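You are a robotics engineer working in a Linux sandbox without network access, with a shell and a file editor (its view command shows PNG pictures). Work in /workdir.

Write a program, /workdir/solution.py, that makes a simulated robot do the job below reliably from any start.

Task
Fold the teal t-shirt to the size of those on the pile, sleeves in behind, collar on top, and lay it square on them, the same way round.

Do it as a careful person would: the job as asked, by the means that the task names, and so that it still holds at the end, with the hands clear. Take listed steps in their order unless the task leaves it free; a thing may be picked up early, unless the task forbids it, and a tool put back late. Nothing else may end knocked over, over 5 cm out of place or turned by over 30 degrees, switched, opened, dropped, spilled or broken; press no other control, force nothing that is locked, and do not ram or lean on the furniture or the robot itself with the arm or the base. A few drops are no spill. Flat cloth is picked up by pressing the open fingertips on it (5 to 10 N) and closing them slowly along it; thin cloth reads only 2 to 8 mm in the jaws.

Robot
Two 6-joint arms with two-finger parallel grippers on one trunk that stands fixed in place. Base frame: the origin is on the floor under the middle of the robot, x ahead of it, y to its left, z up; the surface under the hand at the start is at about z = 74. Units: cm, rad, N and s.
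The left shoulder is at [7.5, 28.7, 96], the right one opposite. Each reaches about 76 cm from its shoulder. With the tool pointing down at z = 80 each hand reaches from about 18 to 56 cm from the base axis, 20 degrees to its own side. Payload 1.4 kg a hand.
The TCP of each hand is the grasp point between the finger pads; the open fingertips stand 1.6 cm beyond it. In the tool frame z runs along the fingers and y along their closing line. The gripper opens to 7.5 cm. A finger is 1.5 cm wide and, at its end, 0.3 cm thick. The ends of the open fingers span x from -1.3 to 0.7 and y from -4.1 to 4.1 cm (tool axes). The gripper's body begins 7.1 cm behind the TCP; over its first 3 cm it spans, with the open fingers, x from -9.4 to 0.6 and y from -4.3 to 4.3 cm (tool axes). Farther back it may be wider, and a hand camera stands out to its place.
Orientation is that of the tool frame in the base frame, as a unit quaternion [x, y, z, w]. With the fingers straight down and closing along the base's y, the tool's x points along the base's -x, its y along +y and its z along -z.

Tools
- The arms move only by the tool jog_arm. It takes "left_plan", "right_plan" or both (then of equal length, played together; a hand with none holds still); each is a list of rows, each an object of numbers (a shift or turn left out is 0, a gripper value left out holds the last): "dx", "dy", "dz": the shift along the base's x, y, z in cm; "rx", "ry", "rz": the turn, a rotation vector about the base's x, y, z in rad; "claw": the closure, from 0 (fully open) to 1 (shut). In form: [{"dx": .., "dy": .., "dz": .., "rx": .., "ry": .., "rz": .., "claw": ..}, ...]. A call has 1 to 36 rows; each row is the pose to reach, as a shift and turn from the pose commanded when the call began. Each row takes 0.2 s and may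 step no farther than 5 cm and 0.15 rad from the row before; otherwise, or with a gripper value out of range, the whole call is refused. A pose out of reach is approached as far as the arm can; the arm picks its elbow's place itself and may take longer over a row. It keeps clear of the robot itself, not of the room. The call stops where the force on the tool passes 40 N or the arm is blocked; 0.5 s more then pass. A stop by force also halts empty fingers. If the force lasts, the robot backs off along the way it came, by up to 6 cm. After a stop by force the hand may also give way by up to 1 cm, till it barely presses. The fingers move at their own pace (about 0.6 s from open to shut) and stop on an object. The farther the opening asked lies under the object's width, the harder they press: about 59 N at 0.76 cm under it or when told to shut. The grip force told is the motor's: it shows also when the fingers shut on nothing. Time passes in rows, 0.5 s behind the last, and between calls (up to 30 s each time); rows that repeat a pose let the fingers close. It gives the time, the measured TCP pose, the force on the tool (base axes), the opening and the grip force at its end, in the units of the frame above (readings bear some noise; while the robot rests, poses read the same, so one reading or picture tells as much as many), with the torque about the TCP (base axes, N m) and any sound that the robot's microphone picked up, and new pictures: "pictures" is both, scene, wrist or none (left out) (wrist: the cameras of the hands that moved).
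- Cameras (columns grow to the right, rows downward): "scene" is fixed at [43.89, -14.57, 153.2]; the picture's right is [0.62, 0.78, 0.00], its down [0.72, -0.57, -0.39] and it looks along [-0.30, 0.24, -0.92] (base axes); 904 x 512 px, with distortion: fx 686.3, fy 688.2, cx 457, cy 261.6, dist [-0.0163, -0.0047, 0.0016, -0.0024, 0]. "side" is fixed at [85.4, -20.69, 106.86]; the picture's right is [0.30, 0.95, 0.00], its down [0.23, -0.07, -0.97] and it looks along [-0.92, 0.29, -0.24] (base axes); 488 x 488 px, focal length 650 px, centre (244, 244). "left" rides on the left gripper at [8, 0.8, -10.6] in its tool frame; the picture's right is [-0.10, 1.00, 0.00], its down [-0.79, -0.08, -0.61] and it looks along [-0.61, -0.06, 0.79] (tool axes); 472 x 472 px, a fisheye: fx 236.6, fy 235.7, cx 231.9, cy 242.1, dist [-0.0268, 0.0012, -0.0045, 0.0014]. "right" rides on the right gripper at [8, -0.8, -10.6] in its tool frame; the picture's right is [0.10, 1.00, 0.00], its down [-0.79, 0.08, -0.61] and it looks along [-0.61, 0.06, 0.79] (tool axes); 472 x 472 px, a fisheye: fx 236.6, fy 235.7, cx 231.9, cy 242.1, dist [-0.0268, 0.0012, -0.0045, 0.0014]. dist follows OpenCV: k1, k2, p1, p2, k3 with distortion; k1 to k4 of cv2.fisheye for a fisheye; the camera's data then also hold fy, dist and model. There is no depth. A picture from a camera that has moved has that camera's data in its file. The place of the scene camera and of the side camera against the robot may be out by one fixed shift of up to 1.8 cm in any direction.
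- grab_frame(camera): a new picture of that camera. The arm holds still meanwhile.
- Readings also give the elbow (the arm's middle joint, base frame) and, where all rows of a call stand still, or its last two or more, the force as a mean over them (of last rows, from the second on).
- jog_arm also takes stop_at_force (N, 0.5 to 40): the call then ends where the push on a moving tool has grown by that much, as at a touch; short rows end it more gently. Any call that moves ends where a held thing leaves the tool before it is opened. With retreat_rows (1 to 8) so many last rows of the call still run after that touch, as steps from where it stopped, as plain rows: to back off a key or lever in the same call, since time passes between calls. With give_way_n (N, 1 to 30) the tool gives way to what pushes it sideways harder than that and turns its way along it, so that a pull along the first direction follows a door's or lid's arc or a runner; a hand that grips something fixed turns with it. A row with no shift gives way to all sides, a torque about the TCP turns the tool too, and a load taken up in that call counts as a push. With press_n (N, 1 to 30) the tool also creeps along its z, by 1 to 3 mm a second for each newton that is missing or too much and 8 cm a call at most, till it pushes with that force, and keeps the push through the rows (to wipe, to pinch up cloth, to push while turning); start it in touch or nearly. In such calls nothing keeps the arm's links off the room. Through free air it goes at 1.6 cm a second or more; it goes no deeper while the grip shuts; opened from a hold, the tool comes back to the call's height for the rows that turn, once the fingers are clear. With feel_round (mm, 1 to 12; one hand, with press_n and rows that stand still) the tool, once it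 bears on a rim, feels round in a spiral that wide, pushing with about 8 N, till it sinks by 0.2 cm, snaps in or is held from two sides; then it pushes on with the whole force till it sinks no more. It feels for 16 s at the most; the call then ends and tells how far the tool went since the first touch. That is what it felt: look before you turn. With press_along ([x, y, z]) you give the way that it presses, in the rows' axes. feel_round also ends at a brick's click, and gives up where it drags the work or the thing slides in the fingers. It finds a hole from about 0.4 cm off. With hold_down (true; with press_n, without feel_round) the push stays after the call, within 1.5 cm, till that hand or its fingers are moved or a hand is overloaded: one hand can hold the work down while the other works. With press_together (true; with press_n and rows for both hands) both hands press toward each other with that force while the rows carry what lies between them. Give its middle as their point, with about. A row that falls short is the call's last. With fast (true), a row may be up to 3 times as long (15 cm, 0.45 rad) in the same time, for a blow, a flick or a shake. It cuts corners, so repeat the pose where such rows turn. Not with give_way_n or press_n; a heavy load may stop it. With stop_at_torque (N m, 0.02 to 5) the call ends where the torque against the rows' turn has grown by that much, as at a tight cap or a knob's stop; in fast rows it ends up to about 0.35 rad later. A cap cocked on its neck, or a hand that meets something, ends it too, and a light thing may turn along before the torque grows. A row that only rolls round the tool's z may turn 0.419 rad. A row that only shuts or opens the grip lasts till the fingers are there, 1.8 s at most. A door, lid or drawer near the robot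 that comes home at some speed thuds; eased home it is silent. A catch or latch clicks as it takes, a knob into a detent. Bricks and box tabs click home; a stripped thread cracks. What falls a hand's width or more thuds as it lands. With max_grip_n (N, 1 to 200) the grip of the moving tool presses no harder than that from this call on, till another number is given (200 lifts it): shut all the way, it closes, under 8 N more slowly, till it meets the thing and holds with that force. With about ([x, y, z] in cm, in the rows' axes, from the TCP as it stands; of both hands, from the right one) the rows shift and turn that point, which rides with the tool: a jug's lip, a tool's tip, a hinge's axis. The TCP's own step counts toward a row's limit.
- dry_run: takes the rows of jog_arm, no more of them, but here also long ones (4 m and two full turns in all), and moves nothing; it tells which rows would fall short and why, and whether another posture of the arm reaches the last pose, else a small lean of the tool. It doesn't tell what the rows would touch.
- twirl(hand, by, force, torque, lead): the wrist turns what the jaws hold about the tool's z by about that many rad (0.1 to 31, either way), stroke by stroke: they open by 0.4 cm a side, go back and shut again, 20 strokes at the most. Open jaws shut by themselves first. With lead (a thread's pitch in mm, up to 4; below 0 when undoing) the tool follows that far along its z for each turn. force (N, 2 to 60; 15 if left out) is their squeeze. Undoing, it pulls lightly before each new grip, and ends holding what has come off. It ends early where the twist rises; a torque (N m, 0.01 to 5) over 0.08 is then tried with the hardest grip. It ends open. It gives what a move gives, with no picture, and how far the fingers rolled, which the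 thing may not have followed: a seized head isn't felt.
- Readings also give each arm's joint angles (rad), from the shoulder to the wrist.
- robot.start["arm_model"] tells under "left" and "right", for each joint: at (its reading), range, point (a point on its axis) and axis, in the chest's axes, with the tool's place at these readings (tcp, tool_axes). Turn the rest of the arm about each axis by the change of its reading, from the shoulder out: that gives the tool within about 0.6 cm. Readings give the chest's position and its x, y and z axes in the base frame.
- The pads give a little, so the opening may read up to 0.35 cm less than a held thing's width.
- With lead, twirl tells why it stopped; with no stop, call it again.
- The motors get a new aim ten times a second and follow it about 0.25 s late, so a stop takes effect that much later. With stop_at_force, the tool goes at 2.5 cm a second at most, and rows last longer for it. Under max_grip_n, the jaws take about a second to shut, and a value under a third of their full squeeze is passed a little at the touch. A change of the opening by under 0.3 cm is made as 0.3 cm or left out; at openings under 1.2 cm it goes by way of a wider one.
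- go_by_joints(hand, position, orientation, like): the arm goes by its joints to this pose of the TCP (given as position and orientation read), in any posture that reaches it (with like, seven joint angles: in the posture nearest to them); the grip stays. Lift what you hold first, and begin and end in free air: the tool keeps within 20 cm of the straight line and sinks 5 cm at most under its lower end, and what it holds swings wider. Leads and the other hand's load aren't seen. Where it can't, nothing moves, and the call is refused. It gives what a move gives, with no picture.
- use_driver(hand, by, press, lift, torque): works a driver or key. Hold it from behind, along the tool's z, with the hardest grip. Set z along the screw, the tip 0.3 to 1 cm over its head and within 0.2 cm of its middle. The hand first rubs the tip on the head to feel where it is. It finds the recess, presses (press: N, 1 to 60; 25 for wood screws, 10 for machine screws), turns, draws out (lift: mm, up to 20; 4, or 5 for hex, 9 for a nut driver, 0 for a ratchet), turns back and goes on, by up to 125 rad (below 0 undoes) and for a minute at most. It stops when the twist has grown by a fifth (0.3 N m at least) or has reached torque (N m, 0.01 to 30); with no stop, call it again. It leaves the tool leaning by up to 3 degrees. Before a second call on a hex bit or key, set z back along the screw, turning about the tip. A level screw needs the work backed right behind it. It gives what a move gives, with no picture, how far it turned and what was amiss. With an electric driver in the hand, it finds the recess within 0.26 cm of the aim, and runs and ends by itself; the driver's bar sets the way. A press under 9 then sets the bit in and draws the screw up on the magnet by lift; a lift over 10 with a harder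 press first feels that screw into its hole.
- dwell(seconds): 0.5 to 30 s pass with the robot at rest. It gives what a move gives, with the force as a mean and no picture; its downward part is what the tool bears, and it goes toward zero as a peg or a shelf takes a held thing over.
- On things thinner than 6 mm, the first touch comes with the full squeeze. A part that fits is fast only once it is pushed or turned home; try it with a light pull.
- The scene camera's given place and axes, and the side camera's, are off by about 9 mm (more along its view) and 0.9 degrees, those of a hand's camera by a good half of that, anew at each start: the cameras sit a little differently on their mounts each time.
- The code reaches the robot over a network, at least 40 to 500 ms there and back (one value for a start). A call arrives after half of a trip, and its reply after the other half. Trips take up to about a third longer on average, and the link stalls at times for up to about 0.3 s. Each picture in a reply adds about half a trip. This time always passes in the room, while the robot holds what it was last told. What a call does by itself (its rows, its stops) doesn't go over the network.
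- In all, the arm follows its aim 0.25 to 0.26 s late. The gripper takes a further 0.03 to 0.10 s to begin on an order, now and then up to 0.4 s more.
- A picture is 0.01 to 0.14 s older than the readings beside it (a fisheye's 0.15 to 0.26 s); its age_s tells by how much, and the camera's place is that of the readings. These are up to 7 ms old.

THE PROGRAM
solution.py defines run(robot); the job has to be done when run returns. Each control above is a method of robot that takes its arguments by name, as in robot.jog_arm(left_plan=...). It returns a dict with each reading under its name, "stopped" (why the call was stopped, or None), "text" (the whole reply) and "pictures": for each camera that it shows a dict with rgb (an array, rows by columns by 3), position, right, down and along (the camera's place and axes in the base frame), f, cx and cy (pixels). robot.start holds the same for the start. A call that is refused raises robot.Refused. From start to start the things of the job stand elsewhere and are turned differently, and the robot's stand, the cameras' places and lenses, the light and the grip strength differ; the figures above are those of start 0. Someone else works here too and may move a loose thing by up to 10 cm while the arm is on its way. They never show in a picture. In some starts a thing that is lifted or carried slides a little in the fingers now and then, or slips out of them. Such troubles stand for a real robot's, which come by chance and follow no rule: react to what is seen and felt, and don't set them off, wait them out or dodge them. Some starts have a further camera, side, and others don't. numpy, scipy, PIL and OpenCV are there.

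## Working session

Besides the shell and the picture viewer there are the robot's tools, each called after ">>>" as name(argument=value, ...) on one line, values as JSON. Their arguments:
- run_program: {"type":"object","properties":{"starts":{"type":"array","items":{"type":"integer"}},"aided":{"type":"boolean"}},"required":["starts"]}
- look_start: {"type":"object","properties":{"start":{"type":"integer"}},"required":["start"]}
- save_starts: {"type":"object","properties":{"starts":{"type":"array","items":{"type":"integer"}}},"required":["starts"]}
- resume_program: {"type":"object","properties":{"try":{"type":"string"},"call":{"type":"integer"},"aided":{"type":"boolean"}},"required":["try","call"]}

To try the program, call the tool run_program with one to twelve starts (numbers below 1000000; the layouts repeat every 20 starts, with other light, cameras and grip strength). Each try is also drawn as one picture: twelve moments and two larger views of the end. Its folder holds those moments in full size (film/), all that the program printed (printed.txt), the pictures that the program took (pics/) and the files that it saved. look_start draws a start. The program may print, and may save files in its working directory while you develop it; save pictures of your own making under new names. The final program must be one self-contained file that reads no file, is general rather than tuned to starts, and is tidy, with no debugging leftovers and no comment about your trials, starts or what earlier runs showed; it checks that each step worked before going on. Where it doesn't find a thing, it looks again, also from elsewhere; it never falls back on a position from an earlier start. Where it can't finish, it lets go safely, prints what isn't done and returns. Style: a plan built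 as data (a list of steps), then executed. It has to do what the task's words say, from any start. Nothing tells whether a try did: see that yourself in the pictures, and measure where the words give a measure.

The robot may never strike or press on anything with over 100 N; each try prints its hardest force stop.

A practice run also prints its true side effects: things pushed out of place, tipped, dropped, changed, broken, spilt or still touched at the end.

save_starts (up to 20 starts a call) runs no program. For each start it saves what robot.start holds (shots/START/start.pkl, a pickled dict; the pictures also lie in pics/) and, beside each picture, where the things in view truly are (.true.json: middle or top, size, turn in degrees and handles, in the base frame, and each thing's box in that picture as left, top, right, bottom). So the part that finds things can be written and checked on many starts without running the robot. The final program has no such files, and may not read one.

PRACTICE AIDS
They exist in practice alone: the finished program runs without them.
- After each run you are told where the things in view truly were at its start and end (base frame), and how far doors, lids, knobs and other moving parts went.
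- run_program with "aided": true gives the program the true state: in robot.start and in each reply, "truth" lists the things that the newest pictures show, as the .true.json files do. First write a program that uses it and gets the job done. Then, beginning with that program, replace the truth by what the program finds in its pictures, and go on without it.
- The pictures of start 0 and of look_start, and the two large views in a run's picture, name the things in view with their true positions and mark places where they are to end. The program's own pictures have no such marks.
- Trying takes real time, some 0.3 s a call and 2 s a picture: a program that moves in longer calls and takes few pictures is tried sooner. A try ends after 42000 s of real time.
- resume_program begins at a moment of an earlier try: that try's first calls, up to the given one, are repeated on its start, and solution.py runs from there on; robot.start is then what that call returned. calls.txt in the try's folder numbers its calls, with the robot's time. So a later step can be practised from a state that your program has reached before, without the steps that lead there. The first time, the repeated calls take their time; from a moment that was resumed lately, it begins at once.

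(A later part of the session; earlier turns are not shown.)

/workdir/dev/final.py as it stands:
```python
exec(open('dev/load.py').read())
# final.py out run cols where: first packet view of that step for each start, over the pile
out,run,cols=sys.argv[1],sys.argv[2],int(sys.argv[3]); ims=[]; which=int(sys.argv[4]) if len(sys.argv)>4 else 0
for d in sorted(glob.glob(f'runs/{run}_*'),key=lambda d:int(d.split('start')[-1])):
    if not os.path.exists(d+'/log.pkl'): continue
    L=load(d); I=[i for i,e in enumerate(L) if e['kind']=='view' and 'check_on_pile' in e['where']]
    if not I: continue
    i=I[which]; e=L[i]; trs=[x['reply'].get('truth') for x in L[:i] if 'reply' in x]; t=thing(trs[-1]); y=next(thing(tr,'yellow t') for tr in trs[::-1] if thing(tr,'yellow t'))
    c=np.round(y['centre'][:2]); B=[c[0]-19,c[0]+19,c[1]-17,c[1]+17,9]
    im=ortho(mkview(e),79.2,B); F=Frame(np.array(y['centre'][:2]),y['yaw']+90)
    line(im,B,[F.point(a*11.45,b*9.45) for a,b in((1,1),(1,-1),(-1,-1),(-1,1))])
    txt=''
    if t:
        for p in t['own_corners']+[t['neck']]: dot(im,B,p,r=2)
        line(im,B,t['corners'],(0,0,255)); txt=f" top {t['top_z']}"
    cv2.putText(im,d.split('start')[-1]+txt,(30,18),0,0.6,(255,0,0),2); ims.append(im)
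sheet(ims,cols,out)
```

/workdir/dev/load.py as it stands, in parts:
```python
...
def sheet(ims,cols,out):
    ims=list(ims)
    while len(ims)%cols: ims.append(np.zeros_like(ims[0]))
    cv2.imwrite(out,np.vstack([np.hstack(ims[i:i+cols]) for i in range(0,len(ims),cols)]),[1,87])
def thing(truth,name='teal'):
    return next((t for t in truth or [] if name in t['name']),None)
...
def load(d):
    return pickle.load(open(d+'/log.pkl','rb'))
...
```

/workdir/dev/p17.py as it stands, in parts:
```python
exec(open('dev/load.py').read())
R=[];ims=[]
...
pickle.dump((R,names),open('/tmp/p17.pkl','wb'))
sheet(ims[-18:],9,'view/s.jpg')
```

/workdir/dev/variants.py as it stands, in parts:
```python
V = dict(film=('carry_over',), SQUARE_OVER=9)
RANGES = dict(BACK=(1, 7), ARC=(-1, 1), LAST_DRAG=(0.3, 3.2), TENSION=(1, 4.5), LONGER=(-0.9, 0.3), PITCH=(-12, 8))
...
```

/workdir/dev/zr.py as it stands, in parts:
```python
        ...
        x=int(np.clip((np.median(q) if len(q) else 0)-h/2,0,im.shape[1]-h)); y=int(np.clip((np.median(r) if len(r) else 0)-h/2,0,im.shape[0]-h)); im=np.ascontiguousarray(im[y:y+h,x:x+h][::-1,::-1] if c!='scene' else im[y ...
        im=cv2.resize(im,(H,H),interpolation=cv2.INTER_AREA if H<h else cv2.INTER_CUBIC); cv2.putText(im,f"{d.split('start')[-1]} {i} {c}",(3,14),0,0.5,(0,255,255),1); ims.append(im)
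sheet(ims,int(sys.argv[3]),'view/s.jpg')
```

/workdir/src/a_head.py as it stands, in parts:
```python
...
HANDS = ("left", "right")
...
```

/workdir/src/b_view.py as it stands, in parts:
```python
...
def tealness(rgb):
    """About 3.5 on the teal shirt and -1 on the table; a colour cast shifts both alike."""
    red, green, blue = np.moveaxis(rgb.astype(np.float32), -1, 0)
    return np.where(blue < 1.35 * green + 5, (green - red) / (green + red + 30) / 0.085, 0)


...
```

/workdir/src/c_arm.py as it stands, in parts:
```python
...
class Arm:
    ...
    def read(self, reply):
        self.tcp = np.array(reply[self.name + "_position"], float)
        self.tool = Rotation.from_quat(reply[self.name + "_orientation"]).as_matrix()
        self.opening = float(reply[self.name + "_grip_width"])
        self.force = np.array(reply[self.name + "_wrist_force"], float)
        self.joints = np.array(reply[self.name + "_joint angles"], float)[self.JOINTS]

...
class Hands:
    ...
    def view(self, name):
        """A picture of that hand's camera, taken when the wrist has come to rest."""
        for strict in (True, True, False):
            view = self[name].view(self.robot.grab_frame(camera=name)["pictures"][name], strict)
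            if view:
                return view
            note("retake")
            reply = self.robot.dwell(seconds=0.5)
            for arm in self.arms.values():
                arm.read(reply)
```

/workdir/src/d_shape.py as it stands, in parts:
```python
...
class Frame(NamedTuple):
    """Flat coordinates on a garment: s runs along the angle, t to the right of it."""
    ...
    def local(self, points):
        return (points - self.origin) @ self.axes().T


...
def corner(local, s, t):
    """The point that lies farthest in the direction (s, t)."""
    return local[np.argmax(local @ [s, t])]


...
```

```bash
cd /workdir; python dev/final.py view/g.jpg 035 4; python dev/sq.py 035; python dev/ln.py 035; python dev/p16.py 035 | head -13
```

```text
6000 v0 | -1.8,-1.9 -0.2,-0.3  1.8, 0.9  1.7, 0.3 nk -0.1,-1.3 h4.0 []
6021 v1 | -2.2,-3.2 -1.3,-1.1  0.2,-0.6  2.5,-1.1 nk -0.7,-2.2 h4.2 []
6042 v0 | -0.6,-1.4 -0.8, 0.0  1.7,-0.6  3.8, 0.2 nk -0.1,-1.1 h4.2 []
6064 v1 | -0.9,-0.1 -2.2, 1.4  1.8, 0.8  1.2, 0.3 nk -0.7, 1.6 h4.3 []
6085 v0 | -2.2,-1.3 -1.2,-0.9  1.0,-0.2  1.3,-0.2 nk -0.8,-0.6 h4.2 []
6106 v1 | -3.3, 0.1 -2.1, 0.9  0.9, 0.2  3.1,-0.2 nk -4.1, 1.4 h4.1 []
6128 v0 | -1.8,-2.8  0.2,-2.1  2.5, 1.8  2.3, 2.1 nk -0.3,-2.1 h4.7 []
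6149 v1 | -1.4,-1.1 -0.7, 0.7  2.3, 1.2  1.3, 0.8 nk  0.0,-0.2 h4.7 []
6170 v0 | -0.6, 0.2 -1.7, 1.2  1.1, 0.2  2.1, 0.6 nk -0.3, 1.4 h4.4 []
6192 v1 | -1.6,-1.9 -0.3,-0.4  2.1, 1.0  2.7,-0.5 nk  0.0,-0.9 h4.1 []
6215 v0 | -2.1,-1.3 -0.7,-1.0  1.2,-0.1  2.0,-0.5 nk -0.3,-0.3 h3.9 []
6237 v1 | -0.8,-0.5  0.1,-0.3  1.8, 0.3  2.6, 0.5 nk  0.4, 0.2 h4.2 []
6000 v0 len 22.7 | table L 21.2 R 21.9 neck 22.2, 0.9 hem 16.8 w 20.1/19.8 h 3.3 | pile L 19.5 R 20.9 neck 21.1,-0.1 hem 15.5 w 20.5/19.5 h 4.0
6021 v1 len 23.4 | table L 20.9 R 22.3 neck 22.7, 0.6 hem 16.1 w 20.1/19.8 h 3.8 | pile L 18.3 R 21.4 neck 20.9, 0.1 hem 14.5 w 21.0/19.3 h 4.2
6042 v2 len 23.4 | table L 22.4 R 21.6 neck 22.4,-0.3 hem 16.6 w 18.7/19.0 h 4.0 | pile L 18.6 R 20.3 neck 20.1,-0.4 hem 14.4 w 20.3/18.1 h 4.2
6064 v3 len 22.6 | table L 21.8 R 21.1 neck 21.9, 1.0 hem 16.6 w 18.8/19.6 h 3.7 | pile L 20.8 R 18.9 neck 20.7, 0.9 hem 15.8 w 20.4/19.4 h 4.3
6085 v4 len 23.0 | table L 21.9 R 22.2 neck 22.5, 1.2 hem 16.7 w 18.1/18.8 h 3.6 | pile L 19.4 R 20.7 neck 21.0, 0.6 hem 14.5 w 19.3/18.9 h 4.2
6106 v5 len 24.5 | table L 22.7 R 23.2 neck 23.9, 0.9 hem 15.2 w 18.1/19.6 h 3.7 | pile L 16.4 R 19.9 neck 16.8, 1.0 hem 13.3 w 19.7/19.3 h 4.1
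6128 v6 len 23.5 | table L 21.8 R 22.6 neck 22.5, 0.7 hem 15.5 w 16.4/18.4 h 4.3 | pile L 19.4 R 20.9 neck 20.5, 0.4 hem 13.5 w 19.6/18.2 h 4.7
6149 v7 len 23.8 | table L 22.4 R 21.9 neck 23.2, 0.2 hem 16.2 w 19.2/19.6 h 3.7 | pile L 20.3 R 19.8 neck 21.2, 0.0 hem 14.5 w 20.7/19.3 h 4.7
6170 v8 len 23.5 | table L 22.5 R 22.8 neck 23.4, 1.0 hem 15.9 w 19.8/18.8 h 3.9 | pile L 20.1 R 20.1 neck 21.0, 0.7 hem 13.5 w 20.0/18.5 h 4.4
6192 v9 len 23.5 | table L 22.0 R 22.7 neck 22.9, 0.6 hem 16.4 w 18.9/19.9 h 3.6 | pile L 18.6 R 20.5 neck 20.5, 0.3 hem 14.4 w 20.4/20.3 h 4.1
6215 v10 len 23.1 | table L 21.5 R 22.0 neck 22.3, 1.2 hem 16.5 w 18.4/19.4 h 3.6 | pile L 18.8 R 20.9 neck 20.9, 1.0 hem 15.1 w 19.3/19.2 h 3.9
6237 v11 len 23.8 | table L 22.4 R 22.7 neck 23.3, 1.1 hem 15.1 w 18.3/18.8 h 3.7 | pile L 19.6 R 21.2 neck 21.1, 0.6 hem 13.1 w 19.1/18.7 h 4.2
['run', 'n', 'cs', 'ct', 'n0s', 'n0t', 'w7', 'w39', 'ns', 'nt', 'ls', 'lt', 'rs', 'rt', 'flop', 'L', 'R', 'neck', 'off', 'hem', 'wf', 'wb']
35 6128 [11.1 32.5  1.6  7.9 17.2 19.   1.2  8.2  3.2  0.7  2.1 15.9  0.  21.8 22.6 22.5  0.7 15.5 16.4 18.4]
35 6064 [10.7 33.3  1.4  8.6 18.4 19.9  1.1  9.7  2.3  2.1  2.4 17.7  0.  21.8 21.1 21.9  1.  16.6 18.8 19.6]
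35 6215 [10.8 33.5  1.5  9.1 18.5 19.   1.  10.   2.5  0.9  2.4 17.6  0.  21.5 22.  22.3  1.2 16.5 18.4 19.4]
35 6237 [10.8 32.2  1.7  8.3 18.5 18.2  1.1  9.5  2.7  0.9  2.1 17.5  0.  22.4 22.7 23.3  1.1 15.1 18.3 18.8]
35 6085 [10.6 33.2  1.5  8.6 18.6 18.3  1.1  9.9  2.6  1.2  2.3 17.9  0.  21.9 22.2 22.5  1.2 16.7 18.1 18.8]
35 6021 [11.3 30.5  1.   8.4 18.7 18.4  1.   9.   3.   0.3  2.6 17.7  0.  20.9 22.3 22.7  0.6 16.1 20.1 19.8]
35 6170 [10.3 33.5  1.9  9.2 18.8 18.3  1.5  9.7  3.   0.9  2.1 18.   0.  22.5 22.8 23.4  1.  15.9 19.8 18.8]
35 6106 [10.5 33.   1.7  9.9 18.9 19.3  1.2 10.2  2.9  1.4  2.1 17.8  0.  22.7 23.2 23.9  0.9 15.2 18.1 19.6]
35 6042 [ 9.9 32.2  1.6  7.7 19.  18.   1.3  8.5  2.8  0.8  2.8 18.4  1.  22.4 21.6 22.4 -0.3 16.6 18.7 19. ]
35 6000 [ 9.7 31.7  1.8  7.4 19.  19.5  1.3  8.9  3.6  0.   2.8 18.4  0.  21.2 21.9 22.2  0.9 16.8 20.1 19.8]
35 6149 [ 9.4 32.8  1.6  8.9 19.1 18.8  1.2 10.   2.7  1.2  2.4 18.3  0.  22.4 21.9 23.2  0.2 16.2 19.2 19.6]
35 6192 [11.2 33.1  1.8 10.2 20.  19.4  1.3 10.5  3.1  1.1  2.5 19.   0.  22.  22.7 22.9  0.6 16.4 18.9 19.9]
```

View /workdir/view/g.jpg

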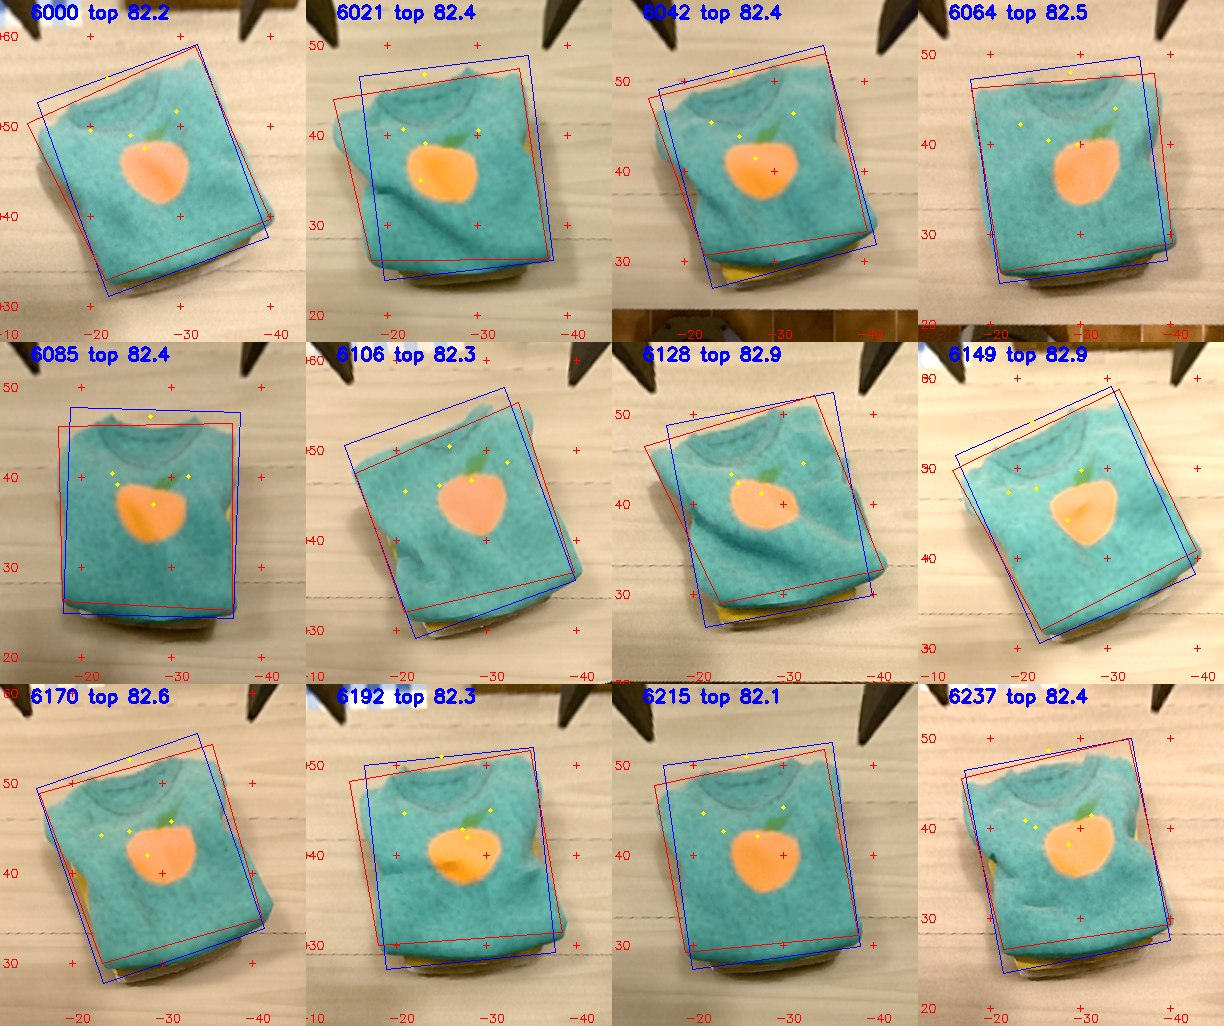

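```bash
cd /workdir; cat > dev/fc.py <<'E'
exec(open('dev/load.py').read())
# fc.py cam H legs starts...: filmed carry
cam,H,legs=sys.argv[1],int(sys.argv[2]),[int(x) for x in sys.argv[3].split(',')]; ims=[]
for a in sys.argv[4:]:
    d=glob.glob('runs/'+a)[0]; L=load(d); E=[e for e in L if e['kind']=='jog_arm' and e['reply'].get('pictures') and 'carry_over' in e['where']]
    for i in legs:
        P=E[i]['reply']['pictures']
        if cam not in P: ims.append(np.zeros((H,H,3),np.uint8)); continue
        rgb=P[cam]['rgb']; im=np.uint8((rgb[...,::-1]/255.)**0.75*255)
        m=tealness(cv2.blur(rgb,(5,5)))>2; r,q=np.nonzero(m); h=300 if cam=='scene' else 260 if cam=='side' else 440
        x=int(np.clip((np.median(q) if len(q) else 0)-h/2,0,im.shape[1]-h)); y=int(np.clip((np.median(r) if len(r) else 0)-h/2,0,im.shape[0]-h)); im=np.ascontiguousarray(im[y:y+h,x:x+h])
        im=cv2.resize(im,(H,H),interpolation=cv2.INTER_AREA if H<h else cv2.INTER_CUBIC); cv2.putText(im,f"{d.split('start')[-1]} {i}",(3,14),0,0.5,(0,255,255),1); ims.append(im)
    print(a,list(P))
sheet(ims,len(legs),'view/s.jpg')
E
python dev/fc.py scene 260 0,1,2,3,5 '035*6215' '035*6128' '035*6021' '035*6106'; python - <<'E'
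exec(open('dev/load.py').read())
for d in sorted(glob.glob('runs/035_*')):
    L=load(d); E=[e for e in L if e['kind']=='jog_arm' and e['reply'].get('pictures') and 'carry_over' in e['where']]
    print(d[-4:],list(E[0]['reply']['pictures']))
E
```

```text
035*6215 ['scene', 'right', 'left']
035*6128 ['scene', 'right', 'left']
035*6021 ['scene', 'right', 'left']
035*6106 ['scene', 'right', 'left']
6000 ['scene', 'right', 'left']
6021 ['scene', 'right', 'left']
6042 ['scene', 'right', 'left']
6064 ['scene', 'right', 'left']
6085 ['scene', 'right', 'left']
6106 ['scene', 'right', 'left']
6128 ['scene', 'right', 'left']
6149 ['scene', 'right', 'left']
6170 ['scene', 'right', 'left']
6192 ['scene', 'right', 'left']
6215 ['scene', 'right', 'left']
6237 ['scene', 'right', 'left']
```

View /workdir/view/s.jpg

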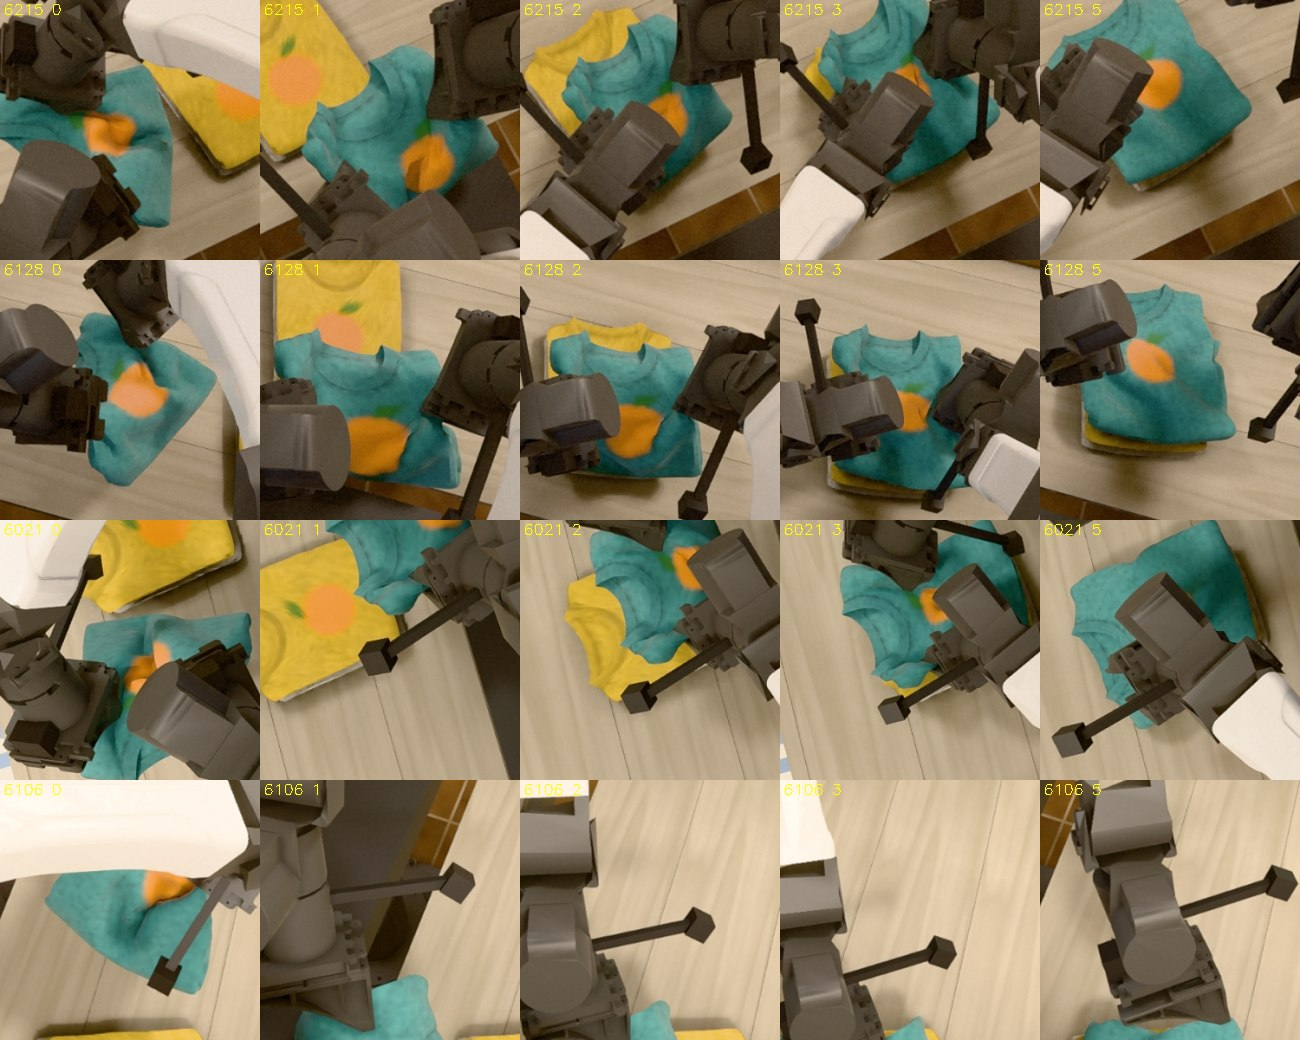

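```bash
cd /workdir; cat > dev/fl.py <<'E'
exec(open('dev/load.py').read())
# fl.py RUN: truth at each filmed leg of the carry, in the pile's frame
for d in sorted(glob.glob(f'runs/{sys.argv[1]}_*')):
    L=load(d); I=[i for i,e in enumerate(L) if e['kind']=='jog_arm' and e['reply'].get('pictures') and 'carry_over' in e['where']]
    if len(I)<6: continue
    y=next(thing(x['reply'].get('truth'),'yellow t') for x in L[:I[-1]][::-1] if 'reply' in x and thing(x['reply'].get('truth'),'yellow t')); F=Frame(np.array(y['centre'][:2]),y['yaw']+90)
    c=next(e for e in L if e.get('tag')=='carry'); v=next(e for e in L if e.get('tag')=='variant'); P=Frame(*c['pile'])
    print(d[-4:],'pile a %.0f est off'%F.angle,F.local(P.origin),'%.1f'%(P.angle-F.angle),'hang %.1f'%c['hang'],' '.join(f'{k[:4]} {v[k]:.1f}' for k in v if k.isupper() and k!='SQUARE_OVER'),{k[0]:round(x,1) for k,x in c['openings'].items()},[round(w,2) for w in [e for e in L if e.get('tag')=='held'][-1]['widths'].values()])
    for k in [int(x) for x in sys.argv[2].split(',')]:
        r=L[I[k]]['reply']; t=thing(r['truth']); cs=F.local(np.array(t['corners'])[:,:2]); S=((1,-1),(1,1),(-1,1),(-1,-1))
        e=np.array([corner(cs,a,b) for a,b in S])-np.array(S)*[11.45,9.45]
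        tips=[F.local((np.array(r[h+'_position'])+1.6*Rotation.from_quat(r[h+'_orientation']).as_matrix()[:,2])[:2]) for h in HANDS]
        print('   ',k,' '.join('%5.1f,%4.1f'%tuple(p) for p in e),'nk %5.1f,%4.1f,%4.1f'%(*(F.local(np.array(t['neck'][:2]))-[11.45,0]),t['neck'][2]-78.2),'c',F.local(np.array(t['centre'][:2])),'tips',*tips)
E
python dev/fl.py 035 2,3,4,5
```

```text
6000 pile a 20 est off [-0.3 -0.2] -0.2 hang 15.5 BACK 2.2 ARC 0.1 LAST 1.6 TENS 2.0 LONG -0.7 PITC 7.2 {'l': 7.5, 'r': 7.5} [0.75, 0.99]
    2 -10.6,-1.2  -8.4,-1.3  -0.9, 0.5  -0.7, 0.5 nk  -9.5,-1.9, 8.9 c [-6.6 -0.5] tips [-2.5 -6.6] [-4.   5.1]
    3  -4.4,-0.4  -2.4,-0.4   2.3, 1.1   1.6, 0.5 nk  -2.6,-1.2, 3.5 c [-1.1  0.2] tips [ 4.1 -5.9] [2.6 5.6]
    4  -1.8,-0.1  -1.5, 0.4   2.0, 1.0   2.2, 0.3 nk  -0.9,-0.6, 0.1 c [-0.5  0.5] tips [ 4.6 -5.7] [3.2 5.7]
    5  -1.8,-1.9  -0.2,-0.3   1.8, 0.9   1.7, 0.3 nk  -0.1,-1.3, 0.1 c [-0.3  0.2] tips [  6.4 -10.7] [ 4.1 12. ]
6021 pile a 7 est off [-0.3 -0.2] 0.1 hang 15.3 BACK 3.8 ARC 0.6 LAST 3.1 TENS 3.2 LONG -0.3 PITC -6.2 {'l': 7.5, 'r': 7.5} [0.9, 0.79]
    2 -12.0,-1.6 -10.4,-2.5  -1.8,-0.2  -1.2,-0.9 nk -10.5,-2.4, 9.0 c [-8.  -1.6] tips [-3.5 -8. ] [-5.3  3.3]
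    3  -4.7,-0.1  -2.8,-1.1   0.3,-0.2   2.9,-0.9 nk  -2.4,-1.0, 3.0 c [-1.6 -0.6] tips [ 4.4 -6.5] [2.9 4.9]
    4  -1.8, 0.1  -1.7,-0.9   0.2,-0.1   2.8,-1.0 nk  -1.5,-1.8, 0.1 c [-1.2 -0.7] tips [ 4.4 -6.8] [3.6 5.1]
    5  -2.2,-3.2  -1.3,-1.1   0.2,-0.6   2.5,-1.1 nk  -0.7,-2.2, 0.1 c [-1.1 -1.2] tips [  6.3 -11. ] [ 4.2 10.1]
6042 pile a 15 est off [-0.3 -0. ] -0.4 hang 15.3 BACK 5.2 ARC 0.4 LAST 2.4 TENS 2.6 LONG -0.8 PITC -4.5 {'l': 7.5, 'r': 7.5} [0.91, 1.2]
    2 -11.1,-0.1 -10.4,-1.4  -2.6,-0.5  -0.7, 0.7 nk -10.6,-1.6, 8.1 c [-7.8 -1. ] tips [-4.4 -6.7] [-5.9  3.9]
    3  -4.0, 0.5  -3.0,-0.3   1.6,-0.5   3.6, 0.3 nk  -2.4,-0.4, 2.2 c [-1.2 -0.2] tips [ 3.6 -5.6] [1.9 4.9]
    4  -0.8, 0.9  -1.6, 0.0   2.0,-0.4   4.2, 0.4 nk  -0.7,-1.0, 0.1 c [-0.2 -0.1] tips [ 4.  -5.5] [2.8 5. ]
    5  -0.5,-1.6  -0.8,-0.2   1.8,-0.8   3.8,-0.0 nk  -0.0,-1.3, 0.1 c [-0.1 -0.7] tips [  5.6 -10.2] [ 3.7 10.6]
6064 pile a 8 est off [-0.3 -0.1] -1.6 hang 15.5 BACK 1.2 ARC 0.8 LAST 2.6 TENS 1.7 LONG -0.6 PITC -9.5 {'l': np.float64(6.1), 'r': 7.5} [0.62, 1.13]
    2 -10.8,-1.5 -10.2,-0.6  -1.7,-0.1  -1.8, 0.7 nk  -9.8, 0.0, 9.0 c [-7.1 -0.8] tips [-4.1 -7.8] [-4.6  4.4]
    3  -3.9,-0.1  -3.6, 0.5   1.4, 0.0   1.0, 0.3 nk  -2.3, 1.3, 2.5 c [-1.4  0. ] tips [ 3.2 -6.6] [2.5 5.6]
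    4  -1.4, 0.3  -2.6, 1.1   1.7, 0.1   1.3, 0.4 nk  -0.8, 1.5, 0.1 c [-0.6  0.2] tips [ 3.4 -6.4] [3.2 5.7]
    5  -0.9,-0.1  -2.2, 1.4   1.8, 0.8   1.2, 0.3 nk  -0.7, 1.6, 0.1 c [-0.6  0.3] tips [  6.  -11.4] [ 4.  11.4]
6085 pile a -2 est off [-0.7 -0. ] 0.6 hang 15.4 BACK 5.8 ARC -0.8 LAST 1.1 TENS 2.3 LONG -0.2 PITC -11.2 {'l': np.float64(7.3), 'r': 7.5} [0.7, 1.06]
    2 -12.4,-1.5  -8.1,-4.7  -0.0, 0.5  -2.6, 1.2 nk -10.0,-1.2, 7.2 c [-7.5 -1. ] tips [-2.5 -8.5] [-4.9  3.2]
    3  -6.1, 0.2  -2.2,-2.7   0.8,-0.4   1.2, 0.0 nk  -3.0, 0.2, 2.6 c [-2.1 -0.2] tips [ 4.3 -7.2] [2.  4.4]
    4  -2.5, 0.6  -0.1,-3.3   0.8,-0.6   1.6,-0.1 nk  -1.4, 0.8, 0.1 c [-1.4 -0.3] tips [ 4.9 -7.3] [2.7 4.2]
    5  -2.2,-1.3  -1.2,-0.9   1.0,-0.2   1.3,-0.2 nk  -0.8,-0.6, 0.1 c [-1.2 -0.6] tips [  6.9 -11.9] [4.1 9.7]
6106 pile a 20 est off [-0.4 -0. ] -0.0 hang 14.9 BACK 6.8 ARC -0.2 LAST 2.8 TENS 1.4 LONG 0.2 PITC 5.5 {'l': np.float64(7.3), 'r': np.float64(6.3)} [0.8, 0.86]
    2 -12.5,-1.1 -10.7,-0.6  -4.2,-0.3  -2.0, 0.1 nk -11.4,-0.1, 4.8 c [-8.7 -0.1] tips [-5.5 -5.8] [-6.7  5.4]
    3  -5.2,-0.7  -3.8, 0.7   0.4,-0.1   2.8,-0.6 nk  -5.3, 1.0, 0.3 c [-1.8  0.4] tips [ 3.1 -4.9] [1.5 6.2]
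    4  -3.5, 0.3  -3.2, 1.5   0.8, 0.2   3.2,-0.4 nk  -4.1, 1.5, 0.1 c [-0.8  0.9] tips [ 3.4 -4.8] [2.3 6.4]
    5  -3.3,-0.4  -2.1, 0.5   0.9,-0.2   3.2,-0.6 nk  -4.0, 1.0, 0.1 c [-0.6  0.2] tips [ 5.  -9.4] [ 3.6 12. ]
6128 pile a 11 est off [-0.4 -0.1] 0.7 hang 15.2 BACK 3.2 ARC 0.9 LAST 1.4 TENS 3.5 LONG 0.1 PITC 2.2 {'l': 7.5, 'r': np.float64(6.3)} [1.05, 0.78]
    2 -10.9,-1.4  -7.9,-2.5   0.0, 1.2   0.3, 1.2 nk  -9.2,-2.3, 9.3 c [-6.5 -0.3] tips [-4.1 -5.6] [-3.9  5.3]
    3  -4.9,-0.3  -1.2,-1.6   1.8, 1.8   2.2, 2.2 nk  -2.1,-1.3, 2.5 c [-1.3  0.4] tips [ 2.8 -5. ] [3.1 6.3]
    4  -1.3,-0.3  -0.1,-1.9   1.7, 1.8   2.4, 2.2 nk  -1.0,-1.8, 0.1 c [-0.7  0.4] tips [ 2.9 -4.5] [3.8 6.3]
    5  -1.8,-2.8   0.2,-2.1   2.5, 1.8   2.3, 2.1 nk  -0.3,-2.1, 0.1 c [-0.5 -0.1] tips [ 4.6 -8.9] [ 5.3 11.5]
6149 pile a 24 est off [-0.2 -0. ] 0.4 hang 15.1 BACK 4.2 ARC -0.4 LAST 2.1 TENS 4.1 LONG -0.5 PITC -7.8 {'l': 7.5, 'r': 7.5} [1.05, 0.88]
    2 -10.9,-1.5  -8.8,-1.3  -1.2, 0.7  -2.2, 1.2 nk  -9.3,-1.6, 6.6 c [-7.4 -0.4] tips [-2.3 -7.2] [-4.8  4.5]
    3  -4.2,-0.9  -1.9,-0.6   2.4, 0.8   1.3, 0.6 nk  -1.9,-0.9, 2.1 c [-1.4 -0.1] tips [ 4.9 -6.6] [2.3 5.1]
    4  -1.5,-0.4  -1.4, 0.2   2.6, 1.1   1.7, 0.7 nk  -0.3,-0.3, 0.1 c [-0.6  0.2] tips [ 5.3 -6.5] [2.9 5.1]
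    5  -1.4,-1.2  -0.7, 0.6   2.4, 1.1   1.3, 0.7 nk   0.1,-0.3, 0.1 c [-0.6  0.1] tips [  6.7 -11.5] [ 4.  10.9]
6170 pile a 19 est off [-0.3 -0. ] 0.1 hang 15.2 BACK 2.8 ARC 0.2 LAST 0.7 TENS 2.9 LONG 0.1 PITC -1.2 {'l': 7.5, 'r': 7.5} [0.88, 1.12]
    2 -10.2,-1.6  -8.5,-0.9  -0.3,-0.1  -0.4, 0.7 nk  -8.8,-0.4, 7.1 c [-6.2 -0.4] tips [-2.  -6.5] [-3.7  4.6]
    3  -4.7,-0.9  -2.9,-0.1   1.3, 0.4   2.1, 0.7 nk  -2.3, 0.5, 2.0 c [-1.7  0.3] tips [ 3.9 -5.7] [2.4 5.3]
    4  -1.8, 0.2  -3.3, 0.9   1.1, 0.3   2.4, 0.7 nk  -0.7, 1.1, 0.1 c [-1.   0.5] tips [ 4.4 -5.5] [2.9 5.4]
    5  -0.6, 0.1  -1.7, 1.1   1.2, 0.1   2.1, 0.5 nk  -0.3, 1.3, 0.1 c [-0.9  0.3] tips [  6.2 -10.4] [ 4.  11.7]
6192 pile a 6 est off [-0.5  0.3] 0.8 hang 15.2 BACK 1.8 ARC -0.9 LAST 1.9 TENS 4.3 LONG -0.1 PITC -2.8 {'l': np.float64(7.2), 'r': 7.5} [0.89, 1.09]
    2 -10.8,-1.2  -7.5,-2.2   0.1, 1.4  -2.4, 1.5 nk  -9.2,-2.0, 6.9 c [-6.8 -0.2] tips [-2.7 -7.1] [-4.5  5.3]
    3  -5.0, 0.2  -1.4,-1.2   2.1, 1.2   2.1, 0.3 nk  -2.7,-0.8, 2.8 c [-1.2  0.3] tips [ 3.8 -6.1] [1.9 6.2]
    4  -1.4,-0.4  -1.1,-0.1   2.2, 1.0   2.5, 0.3 nk  -0.4,-0.6, 0.1 c [-0.4  0.3] tips [ 4.3 -6.3] [2.4 5.8]
    5  -1.6,-1.9  -0.3,-0.4   2.1, 1.0   2.7,-0.5 nk   0.0,-0.9, 0.1 c [-0.4 -0.1] tips [  6.5 -11.4] [ 3.6 12.4]
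6215 pile a 8 est off [-0.6  0. ] 0.5 hang 15.4 BACK 4.8 ARC -0.6 LAST 0.9 TENS 1.1 LONG -0.8 PITC 0.5 {'l': 7.5, 'r': np.float64(7.2)} [0.99, 0.91]
    2 -11.3,-0.7  -8.8,-2.4  -0.3, 0.2  -2.2, 0.2 nk  -9.6,-1.1, 7.6 c [-7.2 -0.9] tips [-1.5 -7.2] [-4.3  4.1]
    3  -5.4, 0.4  -2.5,-1.6   0.1,-0.7   1.5,-0.5 nk  -2.8,-0.2, 2.6 c [-2.  -0.4] tips [ 5.1 -6.3] [2.6 5. ]
    4  -2.4,-0.5  -2.0,-0.4   1.2, 0.0   2.1,-0.4 nk  -0.9, 0.3, 0.1 c [-0.9 -0.1] tips [ 5.7 -6.4] [3.4 5.1]
    5  -2.1,-1.3  -0.7,-1.0   1.2,-0.1   2.0,-0.5 nk  -0.3,-0.3, 0.1 c [-0.7 -0.5] tips [  7.5 -11.2] [ 4.1 10.8]
6237 pile a 11 est off [-0.  -0.2] -0.7 hang 15.1 BACK 6.2 ARC -0.1 LAST 0.4 TENS 3.8 LONG -0.1 PITC 3.8 {'l': 7.5, 'r': 7.5} [0.78, 1.03]
    2 -10.0, 0.7  -7.6,-2.4  -0.8, 0.2  -1.7, 0.9 nk  -9.1,-1.0, 6.5 c [-6.8 -0.6] tips [-3.8 -5.6] [-4.2  3.9]
    3  -4.1, 1.9  -0.7,-1.4   1.9, 0.1   2.4, 0.6 nk  -2.1, 0.1, 1.2 c [-1.2 -0. ] tips [ 2.8 -4.7] [2.3 4.8]
    4  -0.7, 2.8  -0.1,-0.3   1.9, 0.3   3.0, 0.6 nk   0.1,-0.0, 0.1 c [-0.4  0.3] tips [ 3.5 -4.4] [3.3 5.1]
    5  -0.7,-0.6   0.1,-0.4   1.8, 0.2   2.6, 0.4 nk   0.5, 0.1, 0.1 c [-0.3 -0.1] tips [ 5.4 -9.6] [ 3.8 10.9]
```

```bash
cd /workdir; python - <<'E'
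import cv2,numpy as np
for n in (6215,6237):
    im=cv2.imread(f'runs/035_start{n}/film.png'); print(im.shape)
E
```

```text
(1000, 1280, 3)
(1000, 1280, 3)
```

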